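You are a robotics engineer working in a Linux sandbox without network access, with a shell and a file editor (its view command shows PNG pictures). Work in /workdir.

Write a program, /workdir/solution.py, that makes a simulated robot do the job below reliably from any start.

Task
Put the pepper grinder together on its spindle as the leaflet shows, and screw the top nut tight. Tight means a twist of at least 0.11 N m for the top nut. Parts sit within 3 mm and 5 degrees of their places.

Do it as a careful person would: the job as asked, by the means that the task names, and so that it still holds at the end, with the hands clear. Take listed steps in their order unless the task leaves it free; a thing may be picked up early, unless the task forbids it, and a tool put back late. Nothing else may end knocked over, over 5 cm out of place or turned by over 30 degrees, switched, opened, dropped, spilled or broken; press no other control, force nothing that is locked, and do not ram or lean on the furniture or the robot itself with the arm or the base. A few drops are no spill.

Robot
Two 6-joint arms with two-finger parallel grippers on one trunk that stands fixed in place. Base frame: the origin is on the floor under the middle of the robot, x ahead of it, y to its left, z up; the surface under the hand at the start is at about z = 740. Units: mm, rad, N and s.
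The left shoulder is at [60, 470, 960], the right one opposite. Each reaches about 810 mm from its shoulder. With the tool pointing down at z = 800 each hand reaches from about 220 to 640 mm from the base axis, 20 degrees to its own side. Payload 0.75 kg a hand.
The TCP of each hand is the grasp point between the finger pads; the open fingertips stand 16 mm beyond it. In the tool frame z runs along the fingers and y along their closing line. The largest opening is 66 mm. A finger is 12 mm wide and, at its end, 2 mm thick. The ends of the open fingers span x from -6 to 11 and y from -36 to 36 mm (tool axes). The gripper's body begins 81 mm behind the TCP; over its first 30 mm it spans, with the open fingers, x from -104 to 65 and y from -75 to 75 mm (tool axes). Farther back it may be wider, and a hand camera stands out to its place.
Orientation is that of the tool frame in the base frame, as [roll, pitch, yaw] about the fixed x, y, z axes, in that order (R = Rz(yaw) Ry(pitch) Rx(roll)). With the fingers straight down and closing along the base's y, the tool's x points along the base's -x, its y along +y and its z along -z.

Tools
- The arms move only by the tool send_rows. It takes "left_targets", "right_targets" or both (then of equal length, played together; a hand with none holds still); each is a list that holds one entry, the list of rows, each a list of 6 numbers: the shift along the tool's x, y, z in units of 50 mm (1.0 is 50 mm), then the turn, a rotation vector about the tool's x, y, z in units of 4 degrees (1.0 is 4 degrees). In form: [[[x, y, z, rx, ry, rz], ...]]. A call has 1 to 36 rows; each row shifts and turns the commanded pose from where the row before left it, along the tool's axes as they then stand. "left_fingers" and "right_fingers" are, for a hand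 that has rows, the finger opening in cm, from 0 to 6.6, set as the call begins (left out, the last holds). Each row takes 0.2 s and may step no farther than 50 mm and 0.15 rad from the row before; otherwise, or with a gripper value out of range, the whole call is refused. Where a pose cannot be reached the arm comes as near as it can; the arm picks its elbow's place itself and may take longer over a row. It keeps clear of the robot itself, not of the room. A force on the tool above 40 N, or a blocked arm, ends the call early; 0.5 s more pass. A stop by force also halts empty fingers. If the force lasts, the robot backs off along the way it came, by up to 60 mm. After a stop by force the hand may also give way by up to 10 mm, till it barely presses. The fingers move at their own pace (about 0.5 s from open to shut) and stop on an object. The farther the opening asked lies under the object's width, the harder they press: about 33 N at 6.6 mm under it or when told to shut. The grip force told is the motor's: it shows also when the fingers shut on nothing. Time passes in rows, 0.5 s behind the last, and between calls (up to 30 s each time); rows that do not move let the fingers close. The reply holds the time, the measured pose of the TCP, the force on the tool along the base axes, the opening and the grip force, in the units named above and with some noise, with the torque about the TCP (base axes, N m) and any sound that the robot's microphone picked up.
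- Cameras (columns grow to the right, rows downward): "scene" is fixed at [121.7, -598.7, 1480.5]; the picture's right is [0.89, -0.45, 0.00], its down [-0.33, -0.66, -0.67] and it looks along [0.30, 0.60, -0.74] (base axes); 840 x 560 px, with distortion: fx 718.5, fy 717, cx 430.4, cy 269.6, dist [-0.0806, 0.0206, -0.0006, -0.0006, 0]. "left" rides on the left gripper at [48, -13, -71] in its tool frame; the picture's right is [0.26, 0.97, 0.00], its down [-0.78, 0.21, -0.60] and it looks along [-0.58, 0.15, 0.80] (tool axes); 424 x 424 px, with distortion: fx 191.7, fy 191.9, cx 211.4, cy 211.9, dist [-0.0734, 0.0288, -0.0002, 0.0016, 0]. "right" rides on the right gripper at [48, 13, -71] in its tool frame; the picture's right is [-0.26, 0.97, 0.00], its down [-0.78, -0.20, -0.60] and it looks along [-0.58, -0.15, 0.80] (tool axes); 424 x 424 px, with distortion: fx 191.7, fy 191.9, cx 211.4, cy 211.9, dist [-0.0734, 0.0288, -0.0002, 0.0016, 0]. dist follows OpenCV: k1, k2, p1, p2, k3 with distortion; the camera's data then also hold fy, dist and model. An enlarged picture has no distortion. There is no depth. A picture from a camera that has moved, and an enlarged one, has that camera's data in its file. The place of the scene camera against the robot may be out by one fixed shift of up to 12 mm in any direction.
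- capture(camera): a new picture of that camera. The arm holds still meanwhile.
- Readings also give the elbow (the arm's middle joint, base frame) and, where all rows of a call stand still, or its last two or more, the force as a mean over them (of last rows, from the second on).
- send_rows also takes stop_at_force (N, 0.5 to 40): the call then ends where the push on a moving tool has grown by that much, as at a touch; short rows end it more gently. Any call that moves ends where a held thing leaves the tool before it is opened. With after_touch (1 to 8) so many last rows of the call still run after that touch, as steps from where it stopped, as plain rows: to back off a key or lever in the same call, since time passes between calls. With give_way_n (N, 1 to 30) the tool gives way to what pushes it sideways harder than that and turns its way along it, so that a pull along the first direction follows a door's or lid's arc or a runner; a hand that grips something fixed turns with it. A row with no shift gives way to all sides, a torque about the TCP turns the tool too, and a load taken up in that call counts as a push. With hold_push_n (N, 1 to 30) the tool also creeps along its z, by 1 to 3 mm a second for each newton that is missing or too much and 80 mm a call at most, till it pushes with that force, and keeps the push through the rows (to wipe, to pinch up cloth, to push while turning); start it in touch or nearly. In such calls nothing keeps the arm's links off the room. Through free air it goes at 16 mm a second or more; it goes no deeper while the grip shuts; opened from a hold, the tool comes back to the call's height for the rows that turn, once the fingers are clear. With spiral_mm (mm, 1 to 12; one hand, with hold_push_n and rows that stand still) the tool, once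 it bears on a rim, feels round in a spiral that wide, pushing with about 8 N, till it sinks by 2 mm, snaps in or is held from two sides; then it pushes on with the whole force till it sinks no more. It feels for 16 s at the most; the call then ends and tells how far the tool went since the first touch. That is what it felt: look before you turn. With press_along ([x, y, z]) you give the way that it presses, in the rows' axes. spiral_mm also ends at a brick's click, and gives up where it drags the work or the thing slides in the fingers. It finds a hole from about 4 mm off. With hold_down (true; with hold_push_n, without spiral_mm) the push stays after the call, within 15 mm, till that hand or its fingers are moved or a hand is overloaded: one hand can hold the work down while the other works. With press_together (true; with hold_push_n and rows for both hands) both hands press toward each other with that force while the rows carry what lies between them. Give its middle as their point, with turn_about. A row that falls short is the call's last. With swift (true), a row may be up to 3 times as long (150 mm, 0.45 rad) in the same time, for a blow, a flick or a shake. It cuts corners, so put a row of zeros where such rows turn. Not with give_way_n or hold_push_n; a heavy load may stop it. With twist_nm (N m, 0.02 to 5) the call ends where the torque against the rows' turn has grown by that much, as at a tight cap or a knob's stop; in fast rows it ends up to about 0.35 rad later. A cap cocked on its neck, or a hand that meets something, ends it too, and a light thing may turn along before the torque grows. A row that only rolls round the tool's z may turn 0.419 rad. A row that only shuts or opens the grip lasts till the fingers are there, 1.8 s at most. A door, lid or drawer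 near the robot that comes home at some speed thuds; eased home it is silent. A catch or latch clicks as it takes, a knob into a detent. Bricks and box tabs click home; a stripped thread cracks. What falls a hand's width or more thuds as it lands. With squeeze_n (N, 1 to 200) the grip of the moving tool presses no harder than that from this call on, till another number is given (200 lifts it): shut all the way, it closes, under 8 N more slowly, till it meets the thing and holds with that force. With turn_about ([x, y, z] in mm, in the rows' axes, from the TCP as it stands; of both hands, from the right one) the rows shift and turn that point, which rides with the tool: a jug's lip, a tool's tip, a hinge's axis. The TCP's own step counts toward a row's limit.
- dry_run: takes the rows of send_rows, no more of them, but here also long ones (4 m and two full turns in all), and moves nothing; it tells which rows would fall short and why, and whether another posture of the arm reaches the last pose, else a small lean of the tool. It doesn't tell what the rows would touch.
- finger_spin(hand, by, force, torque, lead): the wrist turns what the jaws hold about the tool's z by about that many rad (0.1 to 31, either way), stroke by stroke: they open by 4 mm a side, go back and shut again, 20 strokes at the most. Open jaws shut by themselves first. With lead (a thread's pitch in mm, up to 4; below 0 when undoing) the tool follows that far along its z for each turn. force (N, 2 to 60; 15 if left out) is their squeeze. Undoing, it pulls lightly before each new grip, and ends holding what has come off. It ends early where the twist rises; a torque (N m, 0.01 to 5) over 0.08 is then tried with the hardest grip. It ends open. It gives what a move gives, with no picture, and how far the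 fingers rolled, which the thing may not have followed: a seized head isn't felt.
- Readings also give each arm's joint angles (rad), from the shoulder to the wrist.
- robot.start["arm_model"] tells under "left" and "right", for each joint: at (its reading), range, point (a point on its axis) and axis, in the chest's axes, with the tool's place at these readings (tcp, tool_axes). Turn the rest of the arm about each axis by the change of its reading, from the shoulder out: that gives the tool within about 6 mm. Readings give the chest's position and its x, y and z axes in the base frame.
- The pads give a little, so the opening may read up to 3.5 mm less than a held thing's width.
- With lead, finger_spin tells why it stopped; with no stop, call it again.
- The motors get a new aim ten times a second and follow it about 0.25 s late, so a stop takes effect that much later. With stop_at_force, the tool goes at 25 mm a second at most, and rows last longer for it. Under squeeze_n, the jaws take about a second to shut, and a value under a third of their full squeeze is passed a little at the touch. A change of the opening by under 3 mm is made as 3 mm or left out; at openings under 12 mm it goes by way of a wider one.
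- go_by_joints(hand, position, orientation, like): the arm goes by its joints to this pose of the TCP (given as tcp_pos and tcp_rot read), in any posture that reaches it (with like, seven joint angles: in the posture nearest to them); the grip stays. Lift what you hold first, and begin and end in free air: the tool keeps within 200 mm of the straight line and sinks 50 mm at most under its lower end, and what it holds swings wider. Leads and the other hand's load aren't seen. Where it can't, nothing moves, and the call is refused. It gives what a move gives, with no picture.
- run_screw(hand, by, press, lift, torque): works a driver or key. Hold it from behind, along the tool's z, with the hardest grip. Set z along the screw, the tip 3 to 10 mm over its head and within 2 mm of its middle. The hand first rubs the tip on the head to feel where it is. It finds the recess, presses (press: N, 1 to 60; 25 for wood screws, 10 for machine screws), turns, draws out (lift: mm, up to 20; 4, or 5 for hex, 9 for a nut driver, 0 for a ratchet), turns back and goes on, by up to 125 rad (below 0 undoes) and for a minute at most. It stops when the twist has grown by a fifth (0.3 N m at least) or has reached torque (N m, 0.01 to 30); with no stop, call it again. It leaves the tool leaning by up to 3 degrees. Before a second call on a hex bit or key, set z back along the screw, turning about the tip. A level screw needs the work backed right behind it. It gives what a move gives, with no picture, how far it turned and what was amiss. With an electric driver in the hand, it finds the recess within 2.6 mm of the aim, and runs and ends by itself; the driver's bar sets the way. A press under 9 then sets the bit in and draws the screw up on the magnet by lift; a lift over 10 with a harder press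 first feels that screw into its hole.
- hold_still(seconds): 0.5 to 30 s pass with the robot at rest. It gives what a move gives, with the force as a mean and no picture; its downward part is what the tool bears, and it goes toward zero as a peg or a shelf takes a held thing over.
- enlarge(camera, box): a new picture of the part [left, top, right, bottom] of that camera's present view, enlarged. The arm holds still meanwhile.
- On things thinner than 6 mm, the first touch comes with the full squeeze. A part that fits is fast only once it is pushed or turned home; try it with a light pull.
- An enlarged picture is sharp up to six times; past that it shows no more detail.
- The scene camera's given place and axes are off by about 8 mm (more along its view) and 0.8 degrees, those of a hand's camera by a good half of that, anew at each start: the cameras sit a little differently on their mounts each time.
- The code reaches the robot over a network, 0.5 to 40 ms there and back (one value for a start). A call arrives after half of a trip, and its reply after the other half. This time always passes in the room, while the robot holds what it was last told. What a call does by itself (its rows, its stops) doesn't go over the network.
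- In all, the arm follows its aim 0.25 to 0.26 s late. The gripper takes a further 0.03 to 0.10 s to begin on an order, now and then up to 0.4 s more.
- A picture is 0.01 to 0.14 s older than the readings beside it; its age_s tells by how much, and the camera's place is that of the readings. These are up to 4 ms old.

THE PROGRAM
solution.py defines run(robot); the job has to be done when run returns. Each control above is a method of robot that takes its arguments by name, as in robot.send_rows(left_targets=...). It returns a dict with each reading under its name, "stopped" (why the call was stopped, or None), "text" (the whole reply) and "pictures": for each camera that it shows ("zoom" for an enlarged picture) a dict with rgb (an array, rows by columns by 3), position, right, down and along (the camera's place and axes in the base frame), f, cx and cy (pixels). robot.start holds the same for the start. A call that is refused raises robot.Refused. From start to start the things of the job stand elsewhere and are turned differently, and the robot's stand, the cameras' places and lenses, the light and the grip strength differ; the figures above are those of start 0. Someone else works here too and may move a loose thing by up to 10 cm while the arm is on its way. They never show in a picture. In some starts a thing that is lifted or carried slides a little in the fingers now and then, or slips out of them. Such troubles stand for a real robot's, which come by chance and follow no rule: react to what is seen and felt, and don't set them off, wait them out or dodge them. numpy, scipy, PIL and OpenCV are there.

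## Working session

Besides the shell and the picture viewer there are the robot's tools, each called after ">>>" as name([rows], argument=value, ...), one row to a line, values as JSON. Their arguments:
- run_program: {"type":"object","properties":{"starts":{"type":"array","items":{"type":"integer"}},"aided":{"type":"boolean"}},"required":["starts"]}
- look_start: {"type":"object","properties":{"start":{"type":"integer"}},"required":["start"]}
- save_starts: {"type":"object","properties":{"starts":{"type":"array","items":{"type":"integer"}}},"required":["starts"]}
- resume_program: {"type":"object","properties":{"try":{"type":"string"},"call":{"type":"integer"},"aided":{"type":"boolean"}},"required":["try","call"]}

Start 0 reads:
time_s: 0.0
left_tcp_pos: [278.1, 76.9, 1068.1]
left_tcp_rot: [3.129, -0.009, 3.135]
left_contact_force: [0.1, -0.2, -0.3]
left_torque: [0.0, -0.05, 0.02]
left_opening: 66.0
left_finger_force: 0.1
left_joint angles: [1.063, 0.339, 0.0, 1.082, 0.002, 1.737, 1.056]
left_elbow: [136.1, 333.9, 1222.9]
right_tcp_pos: [308.2, -172.7, 1087.6]
right_tcp_rot: [-3.13, -0.007, -3.138]
right_contact_force: [0.6, 1.0, 0.5]
right_torque: [0.01, 0.07, 0.0]
right_opening: 66.0
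right_finger_force: 0.1
right_joint angles: [0.876, 0.11, 0.0, 1.342, -0.002, 1.703, 0.871]
right_elbow: [119.3, -399.1, 1252.0]
chest position: [-0.1, 0.1, 960.1]
chest axes: [[1.0, 0.0004, 0.0], [-0.0004, 1.0, 0.0], [0.0, 0.0, 1.0]]
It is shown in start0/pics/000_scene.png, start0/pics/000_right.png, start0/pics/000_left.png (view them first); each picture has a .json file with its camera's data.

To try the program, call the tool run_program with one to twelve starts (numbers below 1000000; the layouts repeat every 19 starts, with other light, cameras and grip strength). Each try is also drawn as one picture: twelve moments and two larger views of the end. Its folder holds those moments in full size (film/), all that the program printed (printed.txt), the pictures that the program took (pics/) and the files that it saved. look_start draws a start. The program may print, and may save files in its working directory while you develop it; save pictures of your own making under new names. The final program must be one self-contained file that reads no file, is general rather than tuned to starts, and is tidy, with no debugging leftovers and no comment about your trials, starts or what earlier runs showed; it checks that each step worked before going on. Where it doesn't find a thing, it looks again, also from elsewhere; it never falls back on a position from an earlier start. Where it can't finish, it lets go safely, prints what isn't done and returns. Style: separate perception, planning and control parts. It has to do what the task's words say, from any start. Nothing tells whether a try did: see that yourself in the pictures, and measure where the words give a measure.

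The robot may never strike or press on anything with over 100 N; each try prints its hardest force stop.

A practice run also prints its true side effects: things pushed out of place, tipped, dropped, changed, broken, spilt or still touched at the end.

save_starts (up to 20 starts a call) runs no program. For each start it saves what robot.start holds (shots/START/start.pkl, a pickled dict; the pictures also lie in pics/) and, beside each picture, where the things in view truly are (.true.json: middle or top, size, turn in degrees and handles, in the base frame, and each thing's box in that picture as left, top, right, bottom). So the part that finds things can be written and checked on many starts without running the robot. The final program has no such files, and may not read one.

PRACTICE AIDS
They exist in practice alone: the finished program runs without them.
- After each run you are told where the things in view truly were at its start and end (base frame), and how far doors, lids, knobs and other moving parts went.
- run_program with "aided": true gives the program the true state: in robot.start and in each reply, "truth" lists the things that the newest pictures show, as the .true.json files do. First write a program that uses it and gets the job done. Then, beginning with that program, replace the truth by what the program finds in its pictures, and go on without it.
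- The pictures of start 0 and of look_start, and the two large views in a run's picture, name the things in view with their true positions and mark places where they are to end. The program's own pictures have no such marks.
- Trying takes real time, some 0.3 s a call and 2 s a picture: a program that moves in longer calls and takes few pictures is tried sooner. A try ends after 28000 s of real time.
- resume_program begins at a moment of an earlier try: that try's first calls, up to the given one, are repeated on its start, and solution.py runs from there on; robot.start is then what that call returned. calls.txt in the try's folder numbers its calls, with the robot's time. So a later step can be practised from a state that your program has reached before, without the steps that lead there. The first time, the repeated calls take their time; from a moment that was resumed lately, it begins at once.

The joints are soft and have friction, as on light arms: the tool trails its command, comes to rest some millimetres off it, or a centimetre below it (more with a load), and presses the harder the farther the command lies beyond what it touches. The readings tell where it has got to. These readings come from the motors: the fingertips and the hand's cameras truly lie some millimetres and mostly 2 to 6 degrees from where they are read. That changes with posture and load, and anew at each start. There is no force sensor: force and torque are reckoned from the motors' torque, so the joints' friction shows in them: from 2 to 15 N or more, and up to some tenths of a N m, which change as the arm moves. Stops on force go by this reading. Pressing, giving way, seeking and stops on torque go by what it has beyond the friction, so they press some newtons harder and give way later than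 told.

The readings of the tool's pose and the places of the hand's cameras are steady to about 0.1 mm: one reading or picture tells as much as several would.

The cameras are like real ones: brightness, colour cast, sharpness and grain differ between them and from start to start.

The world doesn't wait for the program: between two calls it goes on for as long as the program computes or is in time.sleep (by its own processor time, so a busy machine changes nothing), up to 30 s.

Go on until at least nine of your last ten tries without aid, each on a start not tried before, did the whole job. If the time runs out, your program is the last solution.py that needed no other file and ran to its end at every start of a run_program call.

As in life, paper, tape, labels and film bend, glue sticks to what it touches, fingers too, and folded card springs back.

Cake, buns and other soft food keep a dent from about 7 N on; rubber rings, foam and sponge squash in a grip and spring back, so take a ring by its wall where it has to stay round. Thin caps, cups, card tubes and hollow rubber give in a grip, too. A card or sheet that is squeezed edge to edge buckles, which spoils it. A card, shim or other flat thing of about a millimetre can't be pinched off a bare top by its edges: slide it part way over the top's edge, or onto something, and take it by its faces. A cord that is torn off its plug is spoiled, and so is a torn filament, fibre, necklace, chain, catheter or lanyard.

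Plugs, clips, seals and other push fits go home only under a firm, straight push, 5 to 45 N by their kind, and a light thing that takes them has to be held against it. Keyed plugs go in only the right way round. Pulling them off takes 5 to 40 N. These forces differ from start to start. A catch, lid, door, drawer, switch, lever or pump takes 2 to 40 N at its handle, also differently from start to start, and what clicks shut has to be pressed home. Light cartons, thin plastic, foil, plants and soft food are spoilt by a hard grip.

```bash
cd /workdir; ls -laR . | head -50; cat start0/pics/*.json; nproc; free -g; python3 --version
```

```text
.:
total 16
drwxr-xr-x  4 agent agent 4096 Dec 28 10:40 .
drwxr-xr-x 22 root  root  4096 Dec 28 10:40 ..
drwxr-xr-x  2 agent agent 4096 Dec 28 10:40 pics
drwxr-xr-x  3 agent agent 4096 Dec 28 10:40 start0

./pics:
total 8
drwxr-xr-x 2 agent agent 4096 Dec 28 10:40 .
drwxr-xr-x 4 agent agent 4096 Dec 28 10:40 ..

./start0:
total 12
drwxr-xr-x 3 agent agent 4096 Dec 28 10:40 .
drwxr-xr-x 4 agent agent 4096 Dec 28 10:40 ..
drwxr-xr-x 2 agent agent 4096 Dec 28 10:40 pics

./start0/pics:
total 1168
drwxr-xr-x 2 agent agent   4096 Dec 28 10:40 .
drwxr-xr-x 3 agent agent   4096 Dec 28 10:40 ..
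-rw-r--r-- 1 agent agent    274 Jan  1  1970 000_left.json
-rw-r--r-- 1 agent agent 297253 Jan  1  1970 000_left.png
-rw-r--r-- 1 agent agent    278 Jan  1  1970 000_right.json
-rw-r--r-- 1 agent agent 264661 Jan  1  1970 000_right.png
-rw-r--r-- 1 agent agent    275 Jan  1  1970 000_scene.json
-rw-r--r-- 1 agent agent 609619 Jan  1  1970 000_scene.png
{"position": [231.2, 63.2, 1139.6], "right": [-0.2492, 0.9684, 0.0137], "down": [0.7821, 0.1929, 0.5925], "along": [0.5712, 0.1583, -0.8054], "f": 191.7, "cx": 211.4, "cy": 211.9, "fy": 191.9, "dist": [-0.0734, 0.0288, -0.0002, 0.0016, 0], "model": "radial", "age_s": 0.132}{"position": [260.1, -159.3, 1158.2], "right": [0.2523, 0.9676, -0.0138], "down": [0.7807, -0.1952, 0.5937], "along": [0.5717, -0.1606, -0.8046], "f": 191.7, "cx": 211.4, "cy": 211.9, "fy": 191.9, "dist": [-0.0734, 0.0288, -0.0002, 0.0016, 0], "model": "radial", "age_s": 0.105}{"position": [121.7, -598.7, 1480.5], "right": [0.8949, -0.4462, 0.0], "down": [-0.3313, -0.6644, -0.67], "along": [0.2989, 0.5996, -0.7424], "f": 718.5, "cx": 430.4, "cy": 269.6, "fy": 717.0, "dist": [-0.0806, 0.0206, -0.0006, -0.0006, 0], "model": "radial", "age_s": 0.129}2
               total        used        free      shared  buff/cache   available
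Mem:               3           0           3           0           0           3
Swap:              0           0           0
Python 3.13.15
```

View /workdir/start0/pics/000_scene.png

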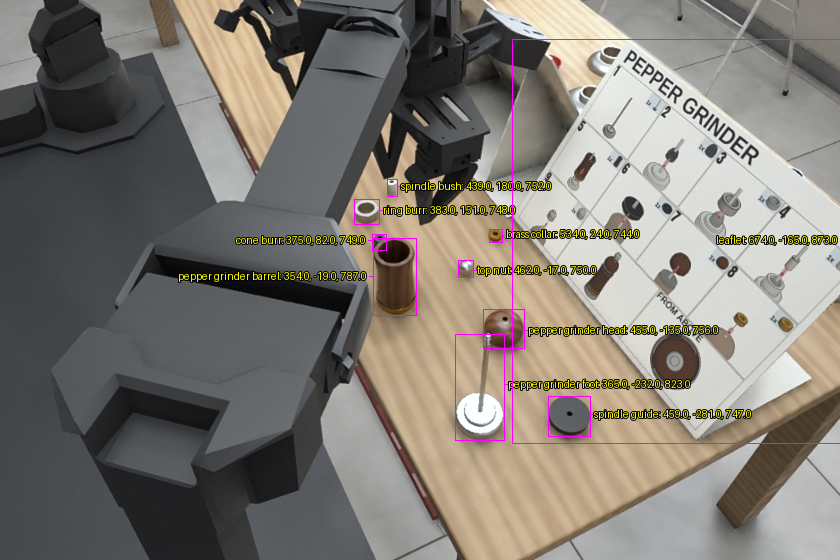

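View /workdir/start0/pics/000_right.png

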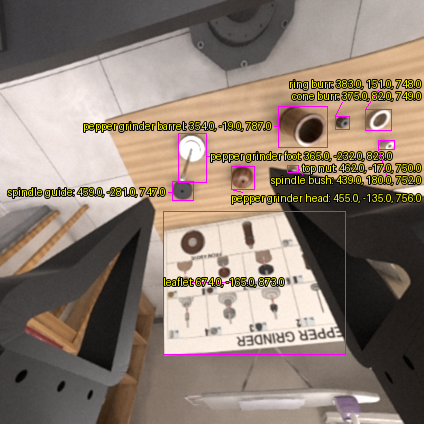

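View /workdir/start0/pics/000_left.png

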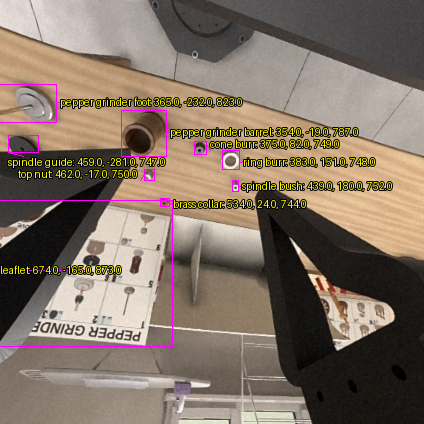

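>>> save_starts(starts=[0,1,2,3,4,5,6,7,8,9,10,11,12,13,14,15,16,17,18])

```text
shots/0: start.pkl, pics/000_scene.true.json, pics/000_right.true.json, pics/000_left.true.json
shots/1: start.pkl, pics/000_scene.true.json, pics/000_right.true.json, pics/000_left.true.json
shots/2: start.pkl, pics/000_scene.true.json, pics/000_right.true.json, pics/000_left.true.json
shots/3: start.pkl, pics/000_scene.true.json, pics/000_right.true.json, pics/000_left.true.json
shots/4: start.pkl, pics/000_scene.true.json, pics/000_right.true.json, pics/000_left.true.json
shots/5: start.pkl, pics/000_scene.true.json, pics/000_right.true.json, pics/000_left.true.json
shots/6: start.pkl, pics/000_scene.true.json, pics/000_right.true.json, pics/000_left.true.json
shots/7: start.pkl, pics/000_scene.true.json, pics/000_right.true.json, pics/000_left.true.json
shots/8: start.pkl, pics/000_scene.true.json, pics/000_right.true.json, pics/000_left.true.json
shots/9: start.pkl, pics/000_scene.true.json, pics/000_right.true.json, pics/000_left.true.json
shots/10: start.pkl, pics/000_scene.true.json, pics/000_right.true.json, pics/000_left.true.json
shots/11: start.pkl, pics/000_scene.true.json, pics/000_right.true.json, pics/000_left.true.json
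shots/12: start.pkl, pics/000_scene.true.json, pics/000_right.true.json, pics/000_left.true.json
shots/13: start.pkl, pics/000_scene.true.json, pics/000_right.true.json, pics/000_left.true.json
shots/14: start.pkl, pics/000_scene.true.json, pics/000_right.true.json, pics/000_left.true.json
shots/15: start.pkl, pics/000_scene.true.json, pics/000_right.true.json, pics/000_left.true.json
shots/16: start.pkl, pics/000_scene.true.json, pics/000_right.true.json, pics/000_left.true.json
shots/17: start.pkl, pics/000_scene.true.json, pics/000_right.true.json, pics/000_left.true.json
shots/18: start.pkl, pics/000_scene.true.json, pics/000_right.true.json, pics/000_left.true.json
```

```bash
cd /workdir; ls -R shots | head -30; cat shots/0/pics/*scene.true.json; python3 -c "
import pickle
d=pickle.load(open('shots/0/start.pkl','rb'))
for k,v in d.items():
    if k=='pictures':
        for c,p in v.items(): print(c,{kk:(vv if kk!='rgb' else vv.shape) for kk,vv in p.items()})
    else: print(k,':',v)
"; pip list 2>/dev/null
```

```text
shots:
0
1
10
11
12
13
14
15
16
17
18
2
3
4
5
6
7
8
9

shots/0:
pics
start.pkl

shots/0/pics:
000_left.json
000_left.png
000_left.true.json
000_right.json
{"time_s": 0.0, "things": [{"name": "pepper grinder foot", "centre": [365.0, -232.0, 823.0], "size": [58.0, 58.0, 167.0], "yaw": 71.0, "tilt": 0, "foot_top_z": [740.0, 907.0], "box": [455, 334, 504, 440]}, {"name": "cone burr", "centre": [375.0, 82.0, 749.0], "size": [22.0, 22.0, 18.0], "yaw": -31.0, "tilt": 0, "foot_top_z": [740.0, 758.0], "box": [372, 234, 386, 250]}, {"name": "ring burr", "centre": [383.0, 151.0, 748.0], "size": [37.0, 35.0, 16.0], "yaw": 47.0, "tilt": 0, "foot_top_z": [740.0, 756.0], "box": [354, 199, 379, 224]}, {"name": "spindle bush", "centre": [439.0, 180.0, 752.0], "size":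 [15.0, 15.0, 24.0], "yaw": -103.0, "tilt": 0, "foot_top_z": [740.0, 764.0], "box": [387, 179, 397, 196]}, {"name": "pepper grinder barrel", "centre": [354.0, -19.0, 787.0], "size": [52.0, 52.0, 95.0], "yaw": 121.0, "tilt": 0, "foot_top_z": [740.0, 835.0], "box": [373, 238, 416, 315]}, {"name": "spindle guide", "centre": [459.0, -281.0, 747.0], "size": [49.0, 47.0, 15.0], "yaw": -118.0, "tilt": 0, "foot_top_z": [740.0, 755.0], "box": [548, 396, 590, 436]}, {"name": "pepper grinder head", "centre": [455.0, -135.0, 756.0], "size": [52.0, 49.0, 32.0], "yaw": -163.0, "tilt": 0, "foot_top_z": [740.0, 772.0], "box": [483, 309, 524, 348]}, {"name": "brass collar", "centre": [534.0, 24.0, 744.0], "size": [20.0, 20.0, 8.0], "yaw": -46.0, "tilt": 0, "foot_top_z": [740.0, 748.0], "box": [489, 229, 502, 242]}, {"name": "top nut", "centre": [462.0, -17.0, 750.0], "size": [21.0, 21.0, 20.0], "yaw": 127.0, "tilt": 0, "foot_top_z": [740.0, 760.0], "box": [458, 260, 473, 277]}, {"name": "leaflet", "centre": [674.0, -165.0, 873.0], "size": [420.0, 193.0, 265.0], "yaw": -90.0, "tilt": 0, "foot_top_z": [740.0, 1005.0], "box": [512, 39, 870, 443]}]}stopped : None
text : time_s: 0.0
left_tcp_pos: [278.1, 76.9, 1068.1]
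left_tcp_rot: [3.129, -0.009, 3.135]
left_contact_force: [0.1, -0.2, -0.3]
left_torque: [0.0, -0.05, 0.02]
left_opening: 66.0
left_finger_force: 0.1
left_joint angles: [1.063, 0.339, 0.0, 1.082, 0.002, 1.737, 1.056]
left_elbow: [136.1, 333.9, 1222.9]
right_tcp_pos: [308.2, -172.7, 1087.6]
right_tcp_rot: [-3.13, -0.007, -3.138]
right_contact_force: [0.6, 1.0, 0.5]
right_torque: [0.01, 0.07, 0.0]
right_opening: 66.0
right_finger_force: 0.1
right_joint angles: [0.876, 0.11, 0.0, 1.342, -0.002, 1.703, 0.871]
right_elbow: [119.3, -399.1, 1252.0]
chest position: [-0.1, 0.1, 960.1]
chest axes: [[1.0, 0.0004, 0.0], [-0.0004, 1.0, 0.0], [0.0, 0.0, 1.0]]
time_s : 0.0
left_tcp_pos : [278.1, 76.9, 1068.1]
left_tcp_rot : [3.129, -0.009, 3.135]
left_contact_force : [0.1, -0.2, -0.3]
left_torque : [0.0, -0.05, 0.02]
left_opening : 66.0
left_finger_force : 0.1
left_joint angles : [1.063, 0.339, 0.0, 1.082, 0.002, 1.737, 1.056]
left_elbow : [136.1, 333.9, 1222.9]
right_tcp_pos : [308.2, -172.7, 1087.6]
right_tcp_rot : [-3.13, -0.007, -3.138]
right_contact_force : [0.6, 1.0, 0.5]
right_torque : [0.01, 0.07, 0.0]
right_opening : 66.0
right_finger_force : 0.1
right_joint angles : [0.876, 0.11, 0.0, 1.342, -0.002, 1.703, 0.871]
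right_elbow : [119.3, -399.1, 1252.0]
chest position : [-0.1, 0.1, 960.1]
chest axes : [[1.0, 0.0004, 0.0], [-0.0004, 1.0, 0.0], [0.0, 0.0, 1.0]]
scene {'position': array([ 121.7, -598.7, 1480.5]), 'right': array([ 0.8949, -0.4462,  0.    ]), 'down': array([-0.3313, -0.6644, -0.67  ]), 'along': array([ 0.2989,  0.5996, -0.7424]), 'f': 718.5, 'cx': 430.4, 'cy': 269.6, 'fy': 717.0, 'dist': array([-0.0806,  0.0206, -0.0006, -0.0006,  0.    ]), 'model': 'radial', 'age_s': 0.129, 'rgb': (560, 840, 3)}
right {'position': array([ 260.1, -159.3, 1158.2]), 'right': array([ 0.2523,  0.9676, -0.0138]), 'down': array([ 0.7807, -0.1952,  0.5937]), 'along': array([ 0.5717, -0.1606, -0.8046]), 'f': 191.7, 'cx': 211.4, 'cy': 211.9, 'fy': 191.9, 'dist': array([-0.0734,  0.0288, -0.0002,  0.0016,  0.    ]), 'model': 'radial', 'age_s': 0.105, 'rgb': (424, 424, 3)}
left {'position': array([ 231.2,   63.2, 1139.6]), 'right': array([-0.2492,  0.9684,  0.0137]), 'down': array([0.7821, 0.1929, 0.5925]), 'along': array([ 0.5712,  0.1583, -0.8054]), 'f': 191.7, 'cx': 211.4, 'cy': 211.9, 'fy': 191.9, 'dist': array([-0.0734,  0.0288, -0.0002,  0.0016,  0.    ]), 'model': 'radial', 'age_s': 0.132, 'rgb': (424, 424, 3)}
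arm_model : {'left': {'at': [1.06343, 0.33929, 0.0, 1.08123, 0.00175, 1.7359, 1.05592], 'range': [[-3.05433, 3.05433], [-1.81514, 1.22173], [0.0, 0.0], [0.03491, 3.10669], [-3.05433, 3.05433], [-1.8326, 2.19911], [-3.05433, 3.05433]], 'point': [[60.0, 470.0, -48.0], [60.0, 470.0, 0.0], [60.0, 470.0, 0.0], [135.8, 333.6, 263.1], [231.9, 160.8, 293.0], [279.9, 74.4, 307.9], [279.0, 75.6, 203.2]], 'axis': [[0.0, 0.0, -1.0], [0.8741, 0.4858, 0.0], [0.0, 0.0, 0.0], [0.8741, 0.4858, 0.0], [-0.4803, 0.8642, -0.1496], [0.8742, 0.4856, -0.0017], [0.0087, -0.0122, 0.9999]], 'slides': [False, False, False, False, False, False, False], 'tcp': [278.2, 76.8, 108.2], 'tool_axes': [[-0.9999, 0.007, 0.008], [0.0071, 0.9999, 0.0121], [-0.0079, 0.0122, -0.9999]]}, 'right': {'at': [0.87598, 0.10996, 0.0, 1.34181, -0.00192, 1.70396, 0.87109], 'range': [[-3.05433, 3.05433], [-1.81514, 1.22173], [0.0, 0.0], [0.03491, 3.10669], [-3.05433, 3.05433], [-1.8326, 2.19911], [-3.05433, 3.05433]], 'point': [[60.0, -470.0, -48.1], [60.0, -470.0, 0.0], [60.0, -470.0, 0.0], [119.0, -399.3, 291.7], [246.1, -246.7, 315.4], [309.7, -170.4, 327.3], [308.9, -171.7, 222.6]], 'axis': [[0.0, 0.0, 1.0], [-0.7682, 0.6402, 0.0], [0.0, 0.0, 0.0], [-0.7682, 0.6402, 0.0], [0.6357, 0.7628, 0.1188], [-0.768, 0.6404, -0.002], [-0.0076, -0.0122, -0.9999]], 'slides': [False, False, False, False, False, False, False], 'tcp': [308.2, -172.9, 127.6], 'tool_axes': [[-1.0, -0.0038, 0.0068], [-0.0039, 0.9999, -0.0121], [-0.0068, -0.0122, -0.9999]]}}
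```

```bash
cd /workdir; python3 -c "
import json,glob
import numpy as np
for s in range(19):
    T={}
    for c in ['scene','left','right']:
        for t in json.load(open(f'shots/{s}/pics/000_{c}.true.json'))['things']:
            T.setdefault(t['name'],t)
    print('start',s)
    for n,t in T.items(): print('   ',n,t['centre'],t['size'],t['yaw'],t['tilt'],t['foot_top_z'], {k:v for k,v in t.items() if k not in ('name','centre','size','yaw','tilt','foot_top_z','box')})
"; python3 -c "
import numpy, scipy, cv2, PIL; print(numpy.__version__, scipy.__version__, cv2.__version__, PIL.__version__)
import importlib
for m in ['matplotlib','sklearn','torch','skimage','mujoco','numba']:
    try: importlib.import_module(m); print(m,'yes')
    except Exception as e: print(m,'no')
"; which gcc g++ cc
```

```text
start 0
    pepper grinder foot [365.0, -232.0, 823.0] [58.0, 58.0, 167.0] 71.0 0 [740.0, 907.0] {}
    cone burr [375.0, 82.0, 749.0] [22.0, 22.0, 18.0] -31.0 0 [740.0, 758.0] {}
    ring burr [383.0, 151.0, 748.0] [37.0, 35.0, 16.0] 47.0 0 [740.0, 756.0] {}
    spindle bush [439.0, 180.0, 752.0] [15.0, 15.0, 24.0] -103.0 0 [740.0, 764.0] {}
    pepper grinder barrel [354.0, -19.0, 787.0] [52.0, 52.0, 95.0] 121.0 0 [740.0, 835.0] {}
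    spindle guide [459.0, -281.0, 747.0] [49.0, 47.0, 15.0] -118.0 0 [740.0, 755.0] {}
    pepper grinder head [455.0, -135.0, 756.0] [52.0, 49.0, 32.0] -163.0 0 [740.0, 772.0] {}
    brass collar [534.0, 24.0, 744.0] [20.0, 20.0, 8.0] -46.0 0 [740.0, 748.0] {}
    top nut [462.0, -17.0, 750.0] [21.0, 21.0, 20.0] 127.0 0 [740.0, 760.0] {}
    leaflet [674.0, -165.0, 873.0] [420.0, 193.0, 265.0] -90.0 0 [740.0, 1005.0] {}
start 1
    pepper grinder foot [432.0, -123.0, 823.0] [58.0, 58.0, 167.0] 78.0 0 [740.0, 907.0] {}
    cone burr [454.0, 38.0, 749.0] [22.0, 22.0, 18.0] -13.0 0 [740.0, 758.0] {}
    ring burr [349.0, 104.0, 748.0] [37.0, 35.0, 16.0] 73.0 0 [740.0, 756.0] {}
    spindle bush [338.0, 22.0, 752.0] [15.0, 15.0, 24.0] 64.0 0 [740.0, 764.0] {}
    pepper grinder barrel [424.0, 141.0, 787.0] [52.0, 52.0, 95.0] 17.0 0 [740.0, 835.0] {}
    spindle guide [276.0, -190.0, 747.0] [49.0, 47.0, 15.0] -118.0 0 [740.0, 755.0] {}
    pepper grinder head [367.0, 280.0, 756.0] [52.0, 49.0, 32.0] -107.0 0 [740.0, 772.0] {}
    brass collar [475.0, -243.0, 744.0] [20.0, 20.0, 8.0] 159.0 0 [740.0, 748.0] {}
    top nut [382.0, -19.0, 750.0] [21.0, 21.0, 20.0] 21.0 0 [740.0, 760.0] {}
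    leaflet [624.0, -65.0, 873.0] [420.0, 193.0, 265.0] -90.0 0 [740.0, 1005.0] {}
    fountain tower [790.0, -85.0, 824.0] [44.0, 44.0, 168.0] 90.0 0 [740.0, 908.0] {}
    fountain auger [785.0, 10.0, 829.0] [27.0, 27.0, 178.0] 90.0 0 [740.0, 918.0] {}
start 2
    pepper grinder foot [340.0, 161.0, 823.0] [58.0, 58.0, 167.0] -146.0 0 [740.0, 907.0] {}
    cone burr [486.0, 37.0, 749.0] [22.0, 22.0, 18.0] -58.0 0 [740.0, 758.0] {}
    ring burr [481.0, -183.0, 748.0] [37.0, 35.0, 16.0] 147.0 0 [740.0, 756.0] {}
    spindle bush [462.0, 176.0, 752.0] [15.0, 15.0, 24.0] -172.0 0 [740.0, 764.0] {}
    pepper grinder barrel [448.0, 416.0, 787.0] [52.0, 52.0, 95.0] 173.0 0 [740.0, 835.0] {}
    spindle guide [392.0, -183.0, 747.0] [49.0, 47.0, 15.0] -133.0 0 [740.0, 755.0] {}
    pepper grinder head [497.0, 320.0, 756.0] [52.0, 49.0, 32.0] 5.0 0 [740.0, 772.0] {}
    brass collar [535.0, -28.0, 744.0] [20.0, 20.0, 8.0] -61.0 0 [740.0, 748.0] {}
    top nut [532.0, 136.0, 750.0] [21.0, 21.0, 20.0] 123.0 0 [740.0, 760.0] {}
    leaflet [674.0, -15.0, 873.0] [420.0, 193.0, 265.0] -90.0 0 [740.0, 1005.0] {}
start 3
    pepper grinder foot [451.0, -107.0, 823.0] [58.0, 58.0, 167.0] 143.0 0 [740.0, 907.0] {}
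    cone burr [337.0, -277.0, 749.0] [22.0, 22.0, 18.0] -127.0 0 [740.0, 758.0] {}
    ring burr [452.0, 137.0, 748.0] [37.0, 35.0, 16.0] -158.0 0 [740.0, 756.0] {}
    spindle bush [345.0, -21.0, 752.0] [15.0, 15.0, 24.0] -116.0 0 [740.0, 764.0] {}
    pepper grinder barrel [332.0, 124.0, 787.0] [52.0, 52.0, 95.0] -81.0 0 [740.0, 835.0] {}
    spindle guide [342.0, -117.0, 747.0] [49.0, 47.0, 15.0] 50.0 0 [740.0, 755.0] {}
    pepper grinder head [408.0, 24.0, 756.0] [52.0, 49.0, 32.0] 157.0 0 [740.0, 772.0] {}
    brass collar [479.0, -4.0, 744.0] [20.0, 20.0, 8.0] 5.0 0 [740.0, 748.0] {}
    top nut [428.0, -315.0, 750.0] [21.0, 21.0, 20.0] -94.0 0 [740.0, 760.0] {}
    leaflet [674.0, -115.0, 873.0] [420.0, 193.0, 265.0] -90.0 0 [740.0, 1005.0] {}
start 4
    pepper grinder foot [413.0, -79.0, 823.0] [58.0, 58.0, 167.0] -168.0 0 [740.0, 907.0] {}
    cone burr [348.0, 215.0, 749.0] [22.0, 22.0, 18.0] -23.0 0 [740.0, 758.0] {}
    ring burr [523.0, 2.0, 748.0] [37.0, 35.0, 16.0] 78.0 0 [740.0, 756.0] {}
    spindle bush [309.0, -21.0, 752.0] [15.0, 15.0, 24.0] 127.0 0 [740.0, 764.0] {}
    pepper grinder barrel [373.0, 120.0, 787.0] [52.0, 52.0, 95.0] 156.0 0 [740.0, 835.0] {}
    spindle guide [421.0, -225.0, 747.0] [49.0, 47.0, 15.0] 1.0 0 [740.0, 755.0] {}
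    pepper grinder head [484.0, 193.0, 756.0] [52.0, 49.0, 32.0] 66.0 0 [740.0, 772.0] {}
    brass collar [388.0, -3.0, 744.0] [20.0, 20.0, 8.0] 85.0 0 [740.0, 748.0] {}
    top nut [423.0, 41.0, 750.0] [21.0, 21.0, 20.0] -64.0 0 [740.0, 760.0] {}
    leaflet [666.0, 310.0, 873.0] [420.0, 193.0, 265.0] 90.0 0 [740.0, 1005.0] {}
start 5
    pepper grinder foot [476.0, -84.0, 823.0] [58.0, 58.0, 167.0] 37.0 0 [740.0, 907.0] {}
    cone burr [307.0, 53.0, 749.0] [22.0, 22.0, 18.0] 55.0 0 [740.0, 758.0] {}
    ring burr [390.0, -54.0, 748.0] [37.0, 35.0, 16.0] -144.0 0 [740.0, 756.0] {}
    spindle bush [445.0, 101.0, 752.0] [15.0, 15.0, 24.0] -66.0 0 [740.0, 764.0] {}
    pepper grinder barrel [399.0, 20.0, 787.0] [52.0, 52.0, 95.0] -18.0 0 [740.0, 835.0] {}
    spindle guide [502.0, -241.0, 747.0] [49.0, 47.0, 15.0] 34.0 0 [740.0, 755.0] {}
    pepper grinder head [364.0, 158.0, 756.0] [52.0, 49.0, 32.0] 125.0 0 [740.0, 772.0] {}
    brass collar [381.0, -119.0, 744.0] [20.0, 20.0, 8.0] 158.0 0 [740.0, 748.0] {}
    top nut [391.0, -325.0, 750.0] [21.0, 21.0, 20.0] -14.0 0 [740.0, 760.0] {}
    leaflet [674.0, -115.0, 873.0] [420.0, 193.0, 265.0] -90.0 0 [740.0, 1005.0] {}
start 6
    pepper grinder foot [410.0, -124.0, 823.0] [58.0, 58.0, 167.0] 58.0 0 [740.0, 907.0] {}
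    cone burr [481.0, 39.0, 749.0] [22.0, 22.0, 18.0] 88.0 0 [740.0, 758.0] {}
    ring burr [425.0, -204.0, 748.0] [37.0, 35.0, 16.0] 172.0 0 [740.0, 756.0] {}
    spindle bush [392.0, 3.0, 752.0] [15.0, 15.0, 24.0] 57.0 0 [740.0, 764.0] {}
    pepper grinder barrel [428.0, 124.0, 787.0] [52.0, 52.0, 95.0] 63.0 0 [740.0, 835.0] {}
    spindle guide [313.0, -176.0, 747.0] [49.0, 47.0, 15.0] -150.0 0 [740.0, 755.0] {}
    pepper grinder head [384.0, 265.0, 756.0] [52.0, 49.0, 32.0] -160.0 0 [740.0, 772.0] {}
    brass collar [481.0, -112.0, 744.0] [20.0, 20.0, 8.0] 150.0 0 [740.0, 748.0] {}
    top nut [487.0, -34.0, 750.0] [21.0, 21.0, 20.0] 3.0 0 [740.0, 760.0] {}
    leaflet [674.0, -65.0, 873.0] [420.0, 193.0, 265.0] -90.0 0 [740.0, 1005.0] {}
start 7
    pepper grinder foot [414.0, -36.0, 823.0] [58.0, 58.0, 167.0] 120.0 0 [740.0, 907.0] {}
    cone burr [489.0, 190.0, 749.0] [22.0, 22.0, 18.0] 134.0 0 [740.0, 758.0] {}
    ring burr [316.0, 152.0, 748.0] [37.0, 35.0, 16.0] 153.0 0 [740.0, 756.0] {}
    spindle bush [342.0, -88.0, 752.0] [15.0, 15.0, 24.0] -90.0 0 [740.0, 764.0] {}
    pepper grinder barrel [390.0, 106.0, 787.0] [52.0, 52.0, 95.0] 91.0 0 [740.0, 835.0] {}
    spindle guide [380.0, -157.0, 747.0] [49.0, 47.0, 15.0] -102.0 0 [740.0, 755.0] {}
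    pepper grinder head [409.0, 329.0, 756.0] [52.0, 49.0, 32.0] -63.0 0 [740.0, 772.0] {}
    brass collar [294.0, 227.0, 744.0] [20.0, 20.0, 8.0] -113.0 0 [740.0, 748.0] {}
    top nut [412.0, 174.0, 750.0] [21.0, 21.0, 20.0] 163.0 0 [740.0, 760.0] {}
    leaflet [624.0, -15.0, 873.0] [420.0, 193.0, 265.0] -90.0 0 [740.0, 1005.0] {}
start 8
    pepper grinder foot [479.0, -49.0, 823.0] [58.0, 58.0, 167.0] -157.0 0 [740.0, 907.0] {}
    cone burr [585.0, 183.0, 749.0] [22.0, 22.0, 18.0] -98.0 0 [740.0, 758.0] {}
    ring burr [395.0, -37.0, 748.0] [37.0, 35.0, 16.0] -1.0 0 [740.0, 756.0] {}
    spindle bush [360.0, 209.0, 752.0] [15.0, 15.0, 24.0] 137.0 0 [740.0, 764.0] {}
    pepper grinder barrel [490.0, 92.0, 787.0] [52.0, 52.0, 95.0] -8.0 0 [740.0, 835.0] {}
    spindle guide [581.0, 28.0, 747.0] [49.0, 47.0, 15.0] -109.0 0 [740.0, 755.0] {}
    pepper grinder head [490.0, 226.0, 756.0] [52.0, 49.0, 32.0] 40.0 0 [740.0, 772.0] {}
    brass collar [486.0, -237.0, 744.0] [20.0, 20.0, 8.0] 26.0 0 [740.0, 748.0] {}
    top nut [454.0, -126.0, 750.0] [21.0, 21.0, 20.0] -88.0 0 [740.0, 760.0] {}
    leaflet [716.0, 360.0, 873.0] [420.0, 193.0, 265.0] 90.0 0 [740.0, 1005.0] {}
start 9
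    pepper grinder foot [511.0, -172.0, 823.0] [58.0, 58.0, 167.0] -173.0 0 [740.0, 907.0] {}
    cone burr [530.0, -29.0, 749.0] [22.0, 22.0, 18.0] 23.0 0 [740.0, 758.0] {}
    ring burr [405.0, 94.0, 748.0] [37.0, 35.0, 16.0] 121.0 0 [740.0, 756.0] {}
    spindle bush [417.0, 28.0, 752.0] [15.0, 15.0, 24.0] -90.0 0 [740.0, 764.0] {}
    pepper grinder barrel [490.0, 49.0, 787.0] [52.0, 52.0, 95.0] -141.0 0 [740.0, 835.0] {}
    spindle guide [390.0, -242.0, 747.0] [49.0, 47.0, 15.0] 31.0 0 [740.0, 755.0] {}
    pepper grinder head [549.0, 176.0, 756.0] [52.0, 49.0, 32.0] -153.0 0 [740.0, 772.0] {}
    brass collar [490.0, -255.0, 744.0] [20.0, 20.0, 8.0] -111.0 0 [740.0, 748.0] {}
    top nut [450.0, -75.0, 750.0] [21.0, 21.0, 20.0] 41.0 0 [740.0, 760.0] {}
    leaflet [724.0, -165.0, 873.0] [420.0, 193.0, 265.0] -90.0 0 [740.0, 1005.0] {}
start 10
    pepper grinder foot [380.0, 135.0, 823.0] [58.0, 58.0, 167.0] 50.0 0 [740.0, 907.0] {}
    cone burr [409.0, 30.0, 749.0] [22.0, 22.0, 18.0] -81.0 0 [740.0, 758.0] {}
    ring burr [331.0, -215.0, 748.0] [37.0, 35.0, 16.0] 85.0 0 [740.0, 756.0] {}
    spindle bush [478.0, 43.0, 752.0] [15.0, 15.0, 24.0] 119.0 0 [740.0, 764.0] {}
    pepper grinder barrel [449.0, 274.0, 787.0] [52.0, 52.0, 95.0] 95.0 0 [740.0, 835.0] {}
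    spindle guide [428.0, -216.0, 747.0] [49.0, 47.0, 15.0] 142.0 0 [740.0, 755.0] {}
    pepper grinder head [476.0, -102.0, 756.0] [52.0, 49.0, 32.0] -128.0 0 [740.0, 772.0] {}
    brass collar [394.0, -125.0, 744.0] [20.0, 20.0, 8.0] -149.0 0 [740.0, 748.0] {}
    top nut [329.0, -76.0, 750.0] [21.0, 21.0, 20.0] 103.0 0 [740.0, 760.0] {}
    leaflet [674.0, -115.0, 873.0] [420.0, 193.0, 265.0] -90.0 0 [740.0, 1005.0] {}
start 11
    pepper grinder foot [429.0, 18.0, 823.0] [58.0, 58.0, 167.0] 94.0 0 [740.0, 907.0] {}
    cone burr [354.0, 116.0, 749.0] [22.0, 22.0, 18.0] -3.0 0 [740.0, 758.0] {}
    ring burr [331.0, -205.0, 748.0] [37.0, 35.0, 16.0] -64.0 0 [740.0, 756.0] {}
    spindle bush [438.0, 168.0, 752.0] [15.0, 15.0, 24.0] 38.0 0 [740.0, 764.0] {}
    pepper grinder barrel [416.0, 239.0, 787.0] [52.0, 52.0, 95.0] 176.0 0 [740.0, 835.0] {}
    spindle guide [453.0, -69.0, 747.0] [49.0, 47.0, 15.0] -119.0 0 [740.0, 755.0] {}
    pepper grinder head [524.0, 306.0, 756.0] [52.0, 49.0, 32.0] 79.0 0 [740.0, 772.0] {}
    brass collar [489.0, 154.0, 744.0] [20.0, 20.0, 8.0] -25.0 0 [740.0, 748.0] {}
    top nut [461.0, 93.0, 750.0] [21.0, 21.0, 20.0] -100.0 0 [740.0, 760.0] {}
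    leaflet [674.0, -15.0, 873.0] [420.0, 193.0, 265.0] -90.0 0 [740.0, 1005.0] {}
start 12
    pepper grinder foot [310.0, 104.0, 823.0] [58.0, 58.0, 167.0] 166.0 0 [740.0, 907.0] {}
    cone burr [264.0, -336.0, 749.0] [22.0, 22.0, 18.0] 45.0 0 [740.0, 758.0] {}
    ring burr [306.0, 24.0, 748.0] [37.0, 35.0, 16.0] -128.0 0 [740.0, 756.0] {}
    spindle bush [286.0, -44.0, 752.0] [15.0, 15.0, 24.0] -12.0 0 [740.0, 764.0] {}
    pepper grinder barrel [292.0, 226.0, 787.0] [52.0, 52.0, 95.0] -23.0 0 [740.0, 835.0] {}
    spindle guide [417.0, -290.0, 747.0] [49.0, 47.0, 15.0] -62.0 0 [740.0, 755.0] {}
    pepper grinder head [403.0, -19.0, 756.0] [52.0, 49.0, 32.0] -15.0 0 [740.0, 772.0] {}
    brass collar [384.0, -174.0, 744.0] [20.0, 20.0, 8.0] -34.0 0 [740.0, 748.0] {}
    top nut [307.0, -163.0, 750.0] [21.0, 21.0, 20.0] 102.0 0 [740.0, 760.0] {}
    leaflet [574.0, -165.0, 873.0] [420.0, 193.0, 265.0] -90.0 0 [740.0, 1005.0] {}
start 13
    pepper grinder foot [346.0, -307.0, 823.0] [58.0, 58.0, 167.0] -32.0 0 [740.0, 907.0] {}
    cone burr [486.0, -128.0, 749.0] [22.0, 22.0, 18.0] -48.0 0 [740.0, 758.0] {}
    ring burr [496.0, -284.0, 748.0] [37.0, 35.0, 16.0] -79.0 0 [740.0, 756.0] {}
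    spindle bush [364.0, 77.0, 752.0] [15.0, 15.0, 24.0] 85.0 0 [740.0, 764.0] {}
    pepper grinder barrel [347.0, -139.0, 787.0] [52.0, 52.0, 95.0] 155.0 0 [740.0, 835.0] {}
    spindle guide [504.0, -54.0, 747.0] [49.0, 47.0, 15.0] 4.0 0 [740.0, 755.0] {}
    pepper grinder head [471.0, 124.0, 756.0] [52.0, 49.0, 32.0] 179.0 0 [740.0, 772.0] {}
    brass collar [534.0, -229.0, 744.0] [20.0, 20.0, 8.0] 173.0 0 [740.0, 748.0] {}
    top nut [469.0, -217.0, 750.0] [21.0, 21.0, 20.0] -51.0 0 [740.0, 760.0] {}
    leaflet [674.0, -165.0, 873.0] [420.0, 193.0, 265.0] -90.0 0 [740.0, 1005.0] {}
start 14
    pepper grinder foot [463.0, 100.0, 823.0] [58.0, 58.0, 167.0] 67.0 0 [740.0, 907.0] {}
    cone burr [470.0, 367.0, 749.0] [22.0, 22.0, 18.0] 43.0 0 [740.0, 758.0] {}
    ring burr [290.0, -25.0, 748.0] [37.0, 35.0, 16.0] -84.0 0 [740.0, 756.0] {}
    spindle bush [278.0, 182.0, 752.0] [15.0, 15.0, 24.0] -63.0 0 [740.0, 764.0] {}
    pepper grinder barrel [429.0, 291.0, 787.0] [52.0, 52.0, 95.0] 97.0 0 [740.0, 835.0] {}
    spindle guide [423.0, -53.0, 747.0] [49.0, 47.0, 15.0] 159.0 0 [740.0, 755.0] {}
    pepper grinder head [337.0, 120.0, 756.0] [52.0, 49.0, 32.0] -110.0 0 [740.0, 772.0] {}
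    brass collar [321.0, -178.0, 744.0] [20.0, 20.0, 8.0] -96.0 0 [740.0, 748.0] {}
    top nut [271.0, 80.0, 750.0] [21.0, 21.0, 20.0] -159.0 0 [740.0, 760.0] {}
    leaflet [624.0, -15.0, 873.0] [420.0, 193.0, 265.0] -90.0 0 [740.0, 1005.0] {}
start 15
    pepper grinder foot [370.0, -146.0, 823.0] [58.0, 58.0, 167.0] -6.0 0 [740.0, 907.0] {}
    cone burr [327.0, 167.0, 749.0] [22.0, 22.0, 18.0] -135.0 0 [740.0, 758.0] {}
    ring burr [511.0, -186.0, 748.0] [37.0, 35.0, 16.0] 136.0 0 [740.0, 756.0] {}
    spindle bush [457.0, 250.0, 752.0] [15.0, 15.0, 24.0] -142.0 0 [740.0, 764.0] {}
    pepper grinder barrel [431.0, 32.0, 787.0] [52.0, 52.0, 95.0] -170.0 0 [740.0, 835.0] {}
    spindle guide [360.0, -32.0, 747.0] [49.0, 47.0, 15.0] 179.0 0 [740.0, 755.0] {}
    pepper grinder head [336.0, 46.0, 756.0] [52.0, 49.0, 32.0] -54.0 0 [740.0, 772.0] {}
    brass collar [299.0, -32.0, 744.0] [20.0, 20.0, 8.0] -138.0 0 [740.0, 748.0] {}
    top nut [506.0, 49.0, 750.0] [21.0, 21.0, 20.0] -28.0 0 [740.0, 760.0] {}
    leaflet [674.0, -15.0, 873.0] [420.0, 193.0, 265.0] -90.0 0 [740.0, 1005.0] {}
start 16
    pepper grinder foot [303.0, 270.0, 823.0] [58.0, 58.0, 167.0] 146.0 0 [740.0, 907.0] {}
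    cone burr [380.0, -62.0, 749.0] [22.0, 22.0, 18.0] -6.0 0 [740.0, 758.0] {}
    ring burr [477.0, 55.0, 748.0] [37.0, 35.0, 16.0] 173.0 0 [740.0, 756.0] {}
    spindle bush [409.0, 73.0, 752.0] [15.0, 15.0, 24.0] 159.0 0 [740.0, 764.0] {}
    pepper grinder barrel [396.0, 182.0, 787.0] [52.0, 52.0, 95.0] -135.0 0 [740.0, 835.0] {}
    spindle guide [359.0, -179.0, 747.0] [49.0, 47.0, 15.0] -2.0 0 [740.0, 755.0] {}
    pepper grinder head [288.0, -16.0, 756.0] [52.0, 49.0, 32.0] -135.0 0 [740.0, 772.0] {}
    brass collar [416.0, -105.0, 744.0] [20.0, 20.0, 8.0] -147.0 0 [740.0, 748.0] {}
    top nut [287.0, -92.0, 750.0] [21.0, 21.0, 20.0] -60.0 0 [740.0, 760.0] {}
    leaflet [624.0, -65.0, 873.0] [420.0, 193.0, 265.0] -90.0 0 [740.0, 1005.0] {}
start 17
    pepper grinder foot [290.0, 213.0, 823.0] [58.0, 58.0, 167.0] 167.0 0 [740.0, 907.0] {}
    cone burr [304.0, 131.0, 749.0] [22.0, 22.0, 18.0] -37.0 0 [740.0, 758.0] {}
    ring burr [398.0, -45.0, 748.0] [37.0, 35.0, 16.0] -9.0 0 [740.0, 756.0] {}
    spindle bush [361.0, 338.0, 752.0] [15.0, 15.0, 24.0] -144.0 0 [740.0, 764.0] {}
    pepper grinder barrel [416.0, 276.0, 787.0] [52.0, 52.0, 95.0] 61.0 0 [740.0, 835.0] {}
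    spindle guide [467.0, 50.0, 747.0] [49.0, 47.0, 15.0] -142.0 0 [740.0, 755.0] {}
    pepper grinder head [281.0, 387.0, 756.0] [52.0, 49.0, 32.0] -29.0 0 [740.0, 772.0] {}
    brass collar [409.0, 177.0, 744.0] [20.0, 20.0, 8.0] -88.0 0 [740.0, 748.0] {}
    top nut [393.0, -147.0, 750.0] [21.0, 21.0, 20.0] -167.0 0 [740.0, 760.0] {}
    leaflet [616.0, 460.0, 873.0] [420.0, 193.0, 265.0] 90.0 0 [740.0, 1005.0] {}
start 18
    pepper grinder foot [300.0, 92.0, 823.0] [58.0, 58.0, 167.0] -21.0 0 [740.0, 907.0] {}
    cone burr [328.0, 310.0, 749.0] [22.0, 22.0, 18.0] -52.0 0 [740.0, 758.0] {}
    ring burr [302.0, 12.0, 748.0] [37.0, 35.0, 16.0] 130.0 0 [740.0, 756.0] {}
    spindle bush [431.0, -73.0, 752.0] [15.0, 15.0, 24.0] 82.0 0 [740.0, 764.0] {}
    pepper grinder barrel [381.0, 111.0, 787.0] [52.0, 52.0, 95.0] -89.0 0 [740.0, 835.0] {}
    spindle guide [445.0, -143.0, 747.0] [49.0, 47.0, 15.0] 28.0 0 [740.0, 755.0] {}
    pepper grinder head [415.0, 33.0, 756.0] [52.0, 49.0, 32.0] 21.0 0 [740.0, 772.0] {}
    brass collar [300.0, -153.0, 744.0] [20.0, 20.0, 8.0] 48.0 0 [740.0, 748.0] {}
    top nut [269.0, -220.0, 750.0] [21.0, 21.0, 20.0] -138.0 0 [740.0, 760.0] {}
    leaflet [624.0, -65.0, 873.0] [420.0, 193.0, 265.0] -90.0 0 [740.0, 1005.0] {}
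2.3.5 1.16.1 4.12.0 12.3.0
matplotlib no
sklearn no
torch no
skimage no
mujoco yes
numba nowhich: no gcc in (/usr/local/sbin:/usr/local/bin:/usr/sbin:/usr/bin:/sbin:/bin)
which: no g++ in (/usr/local/sbin:/usr/local/bin:/usr/sbin:/usr/bin:/sbin:/bin)
which: no cc in (/usr/local/sbin:/usr/local/bin:/usr/sbin:/usr/bin:/sbin:/bin)
```

```bash
cd /workdir; mkdir -p view; python3 -c "
from PIL import Image
for k,ss in enumerate([range(0,6),range(6,12),range(12,19)]):
    ss=list(ss)
    W=Image.new('RGB',(840*2,560*((len(ss)+1)//2)))
    for i,s in enumerate(ss):
        W.paste(Image.open(f'shots/{s}/pics/000_scene.png'),((i%2)*840,(i//2)*560))
    W.save(f'view/scenes{k}.png')
"
```

```text
(no output)
```

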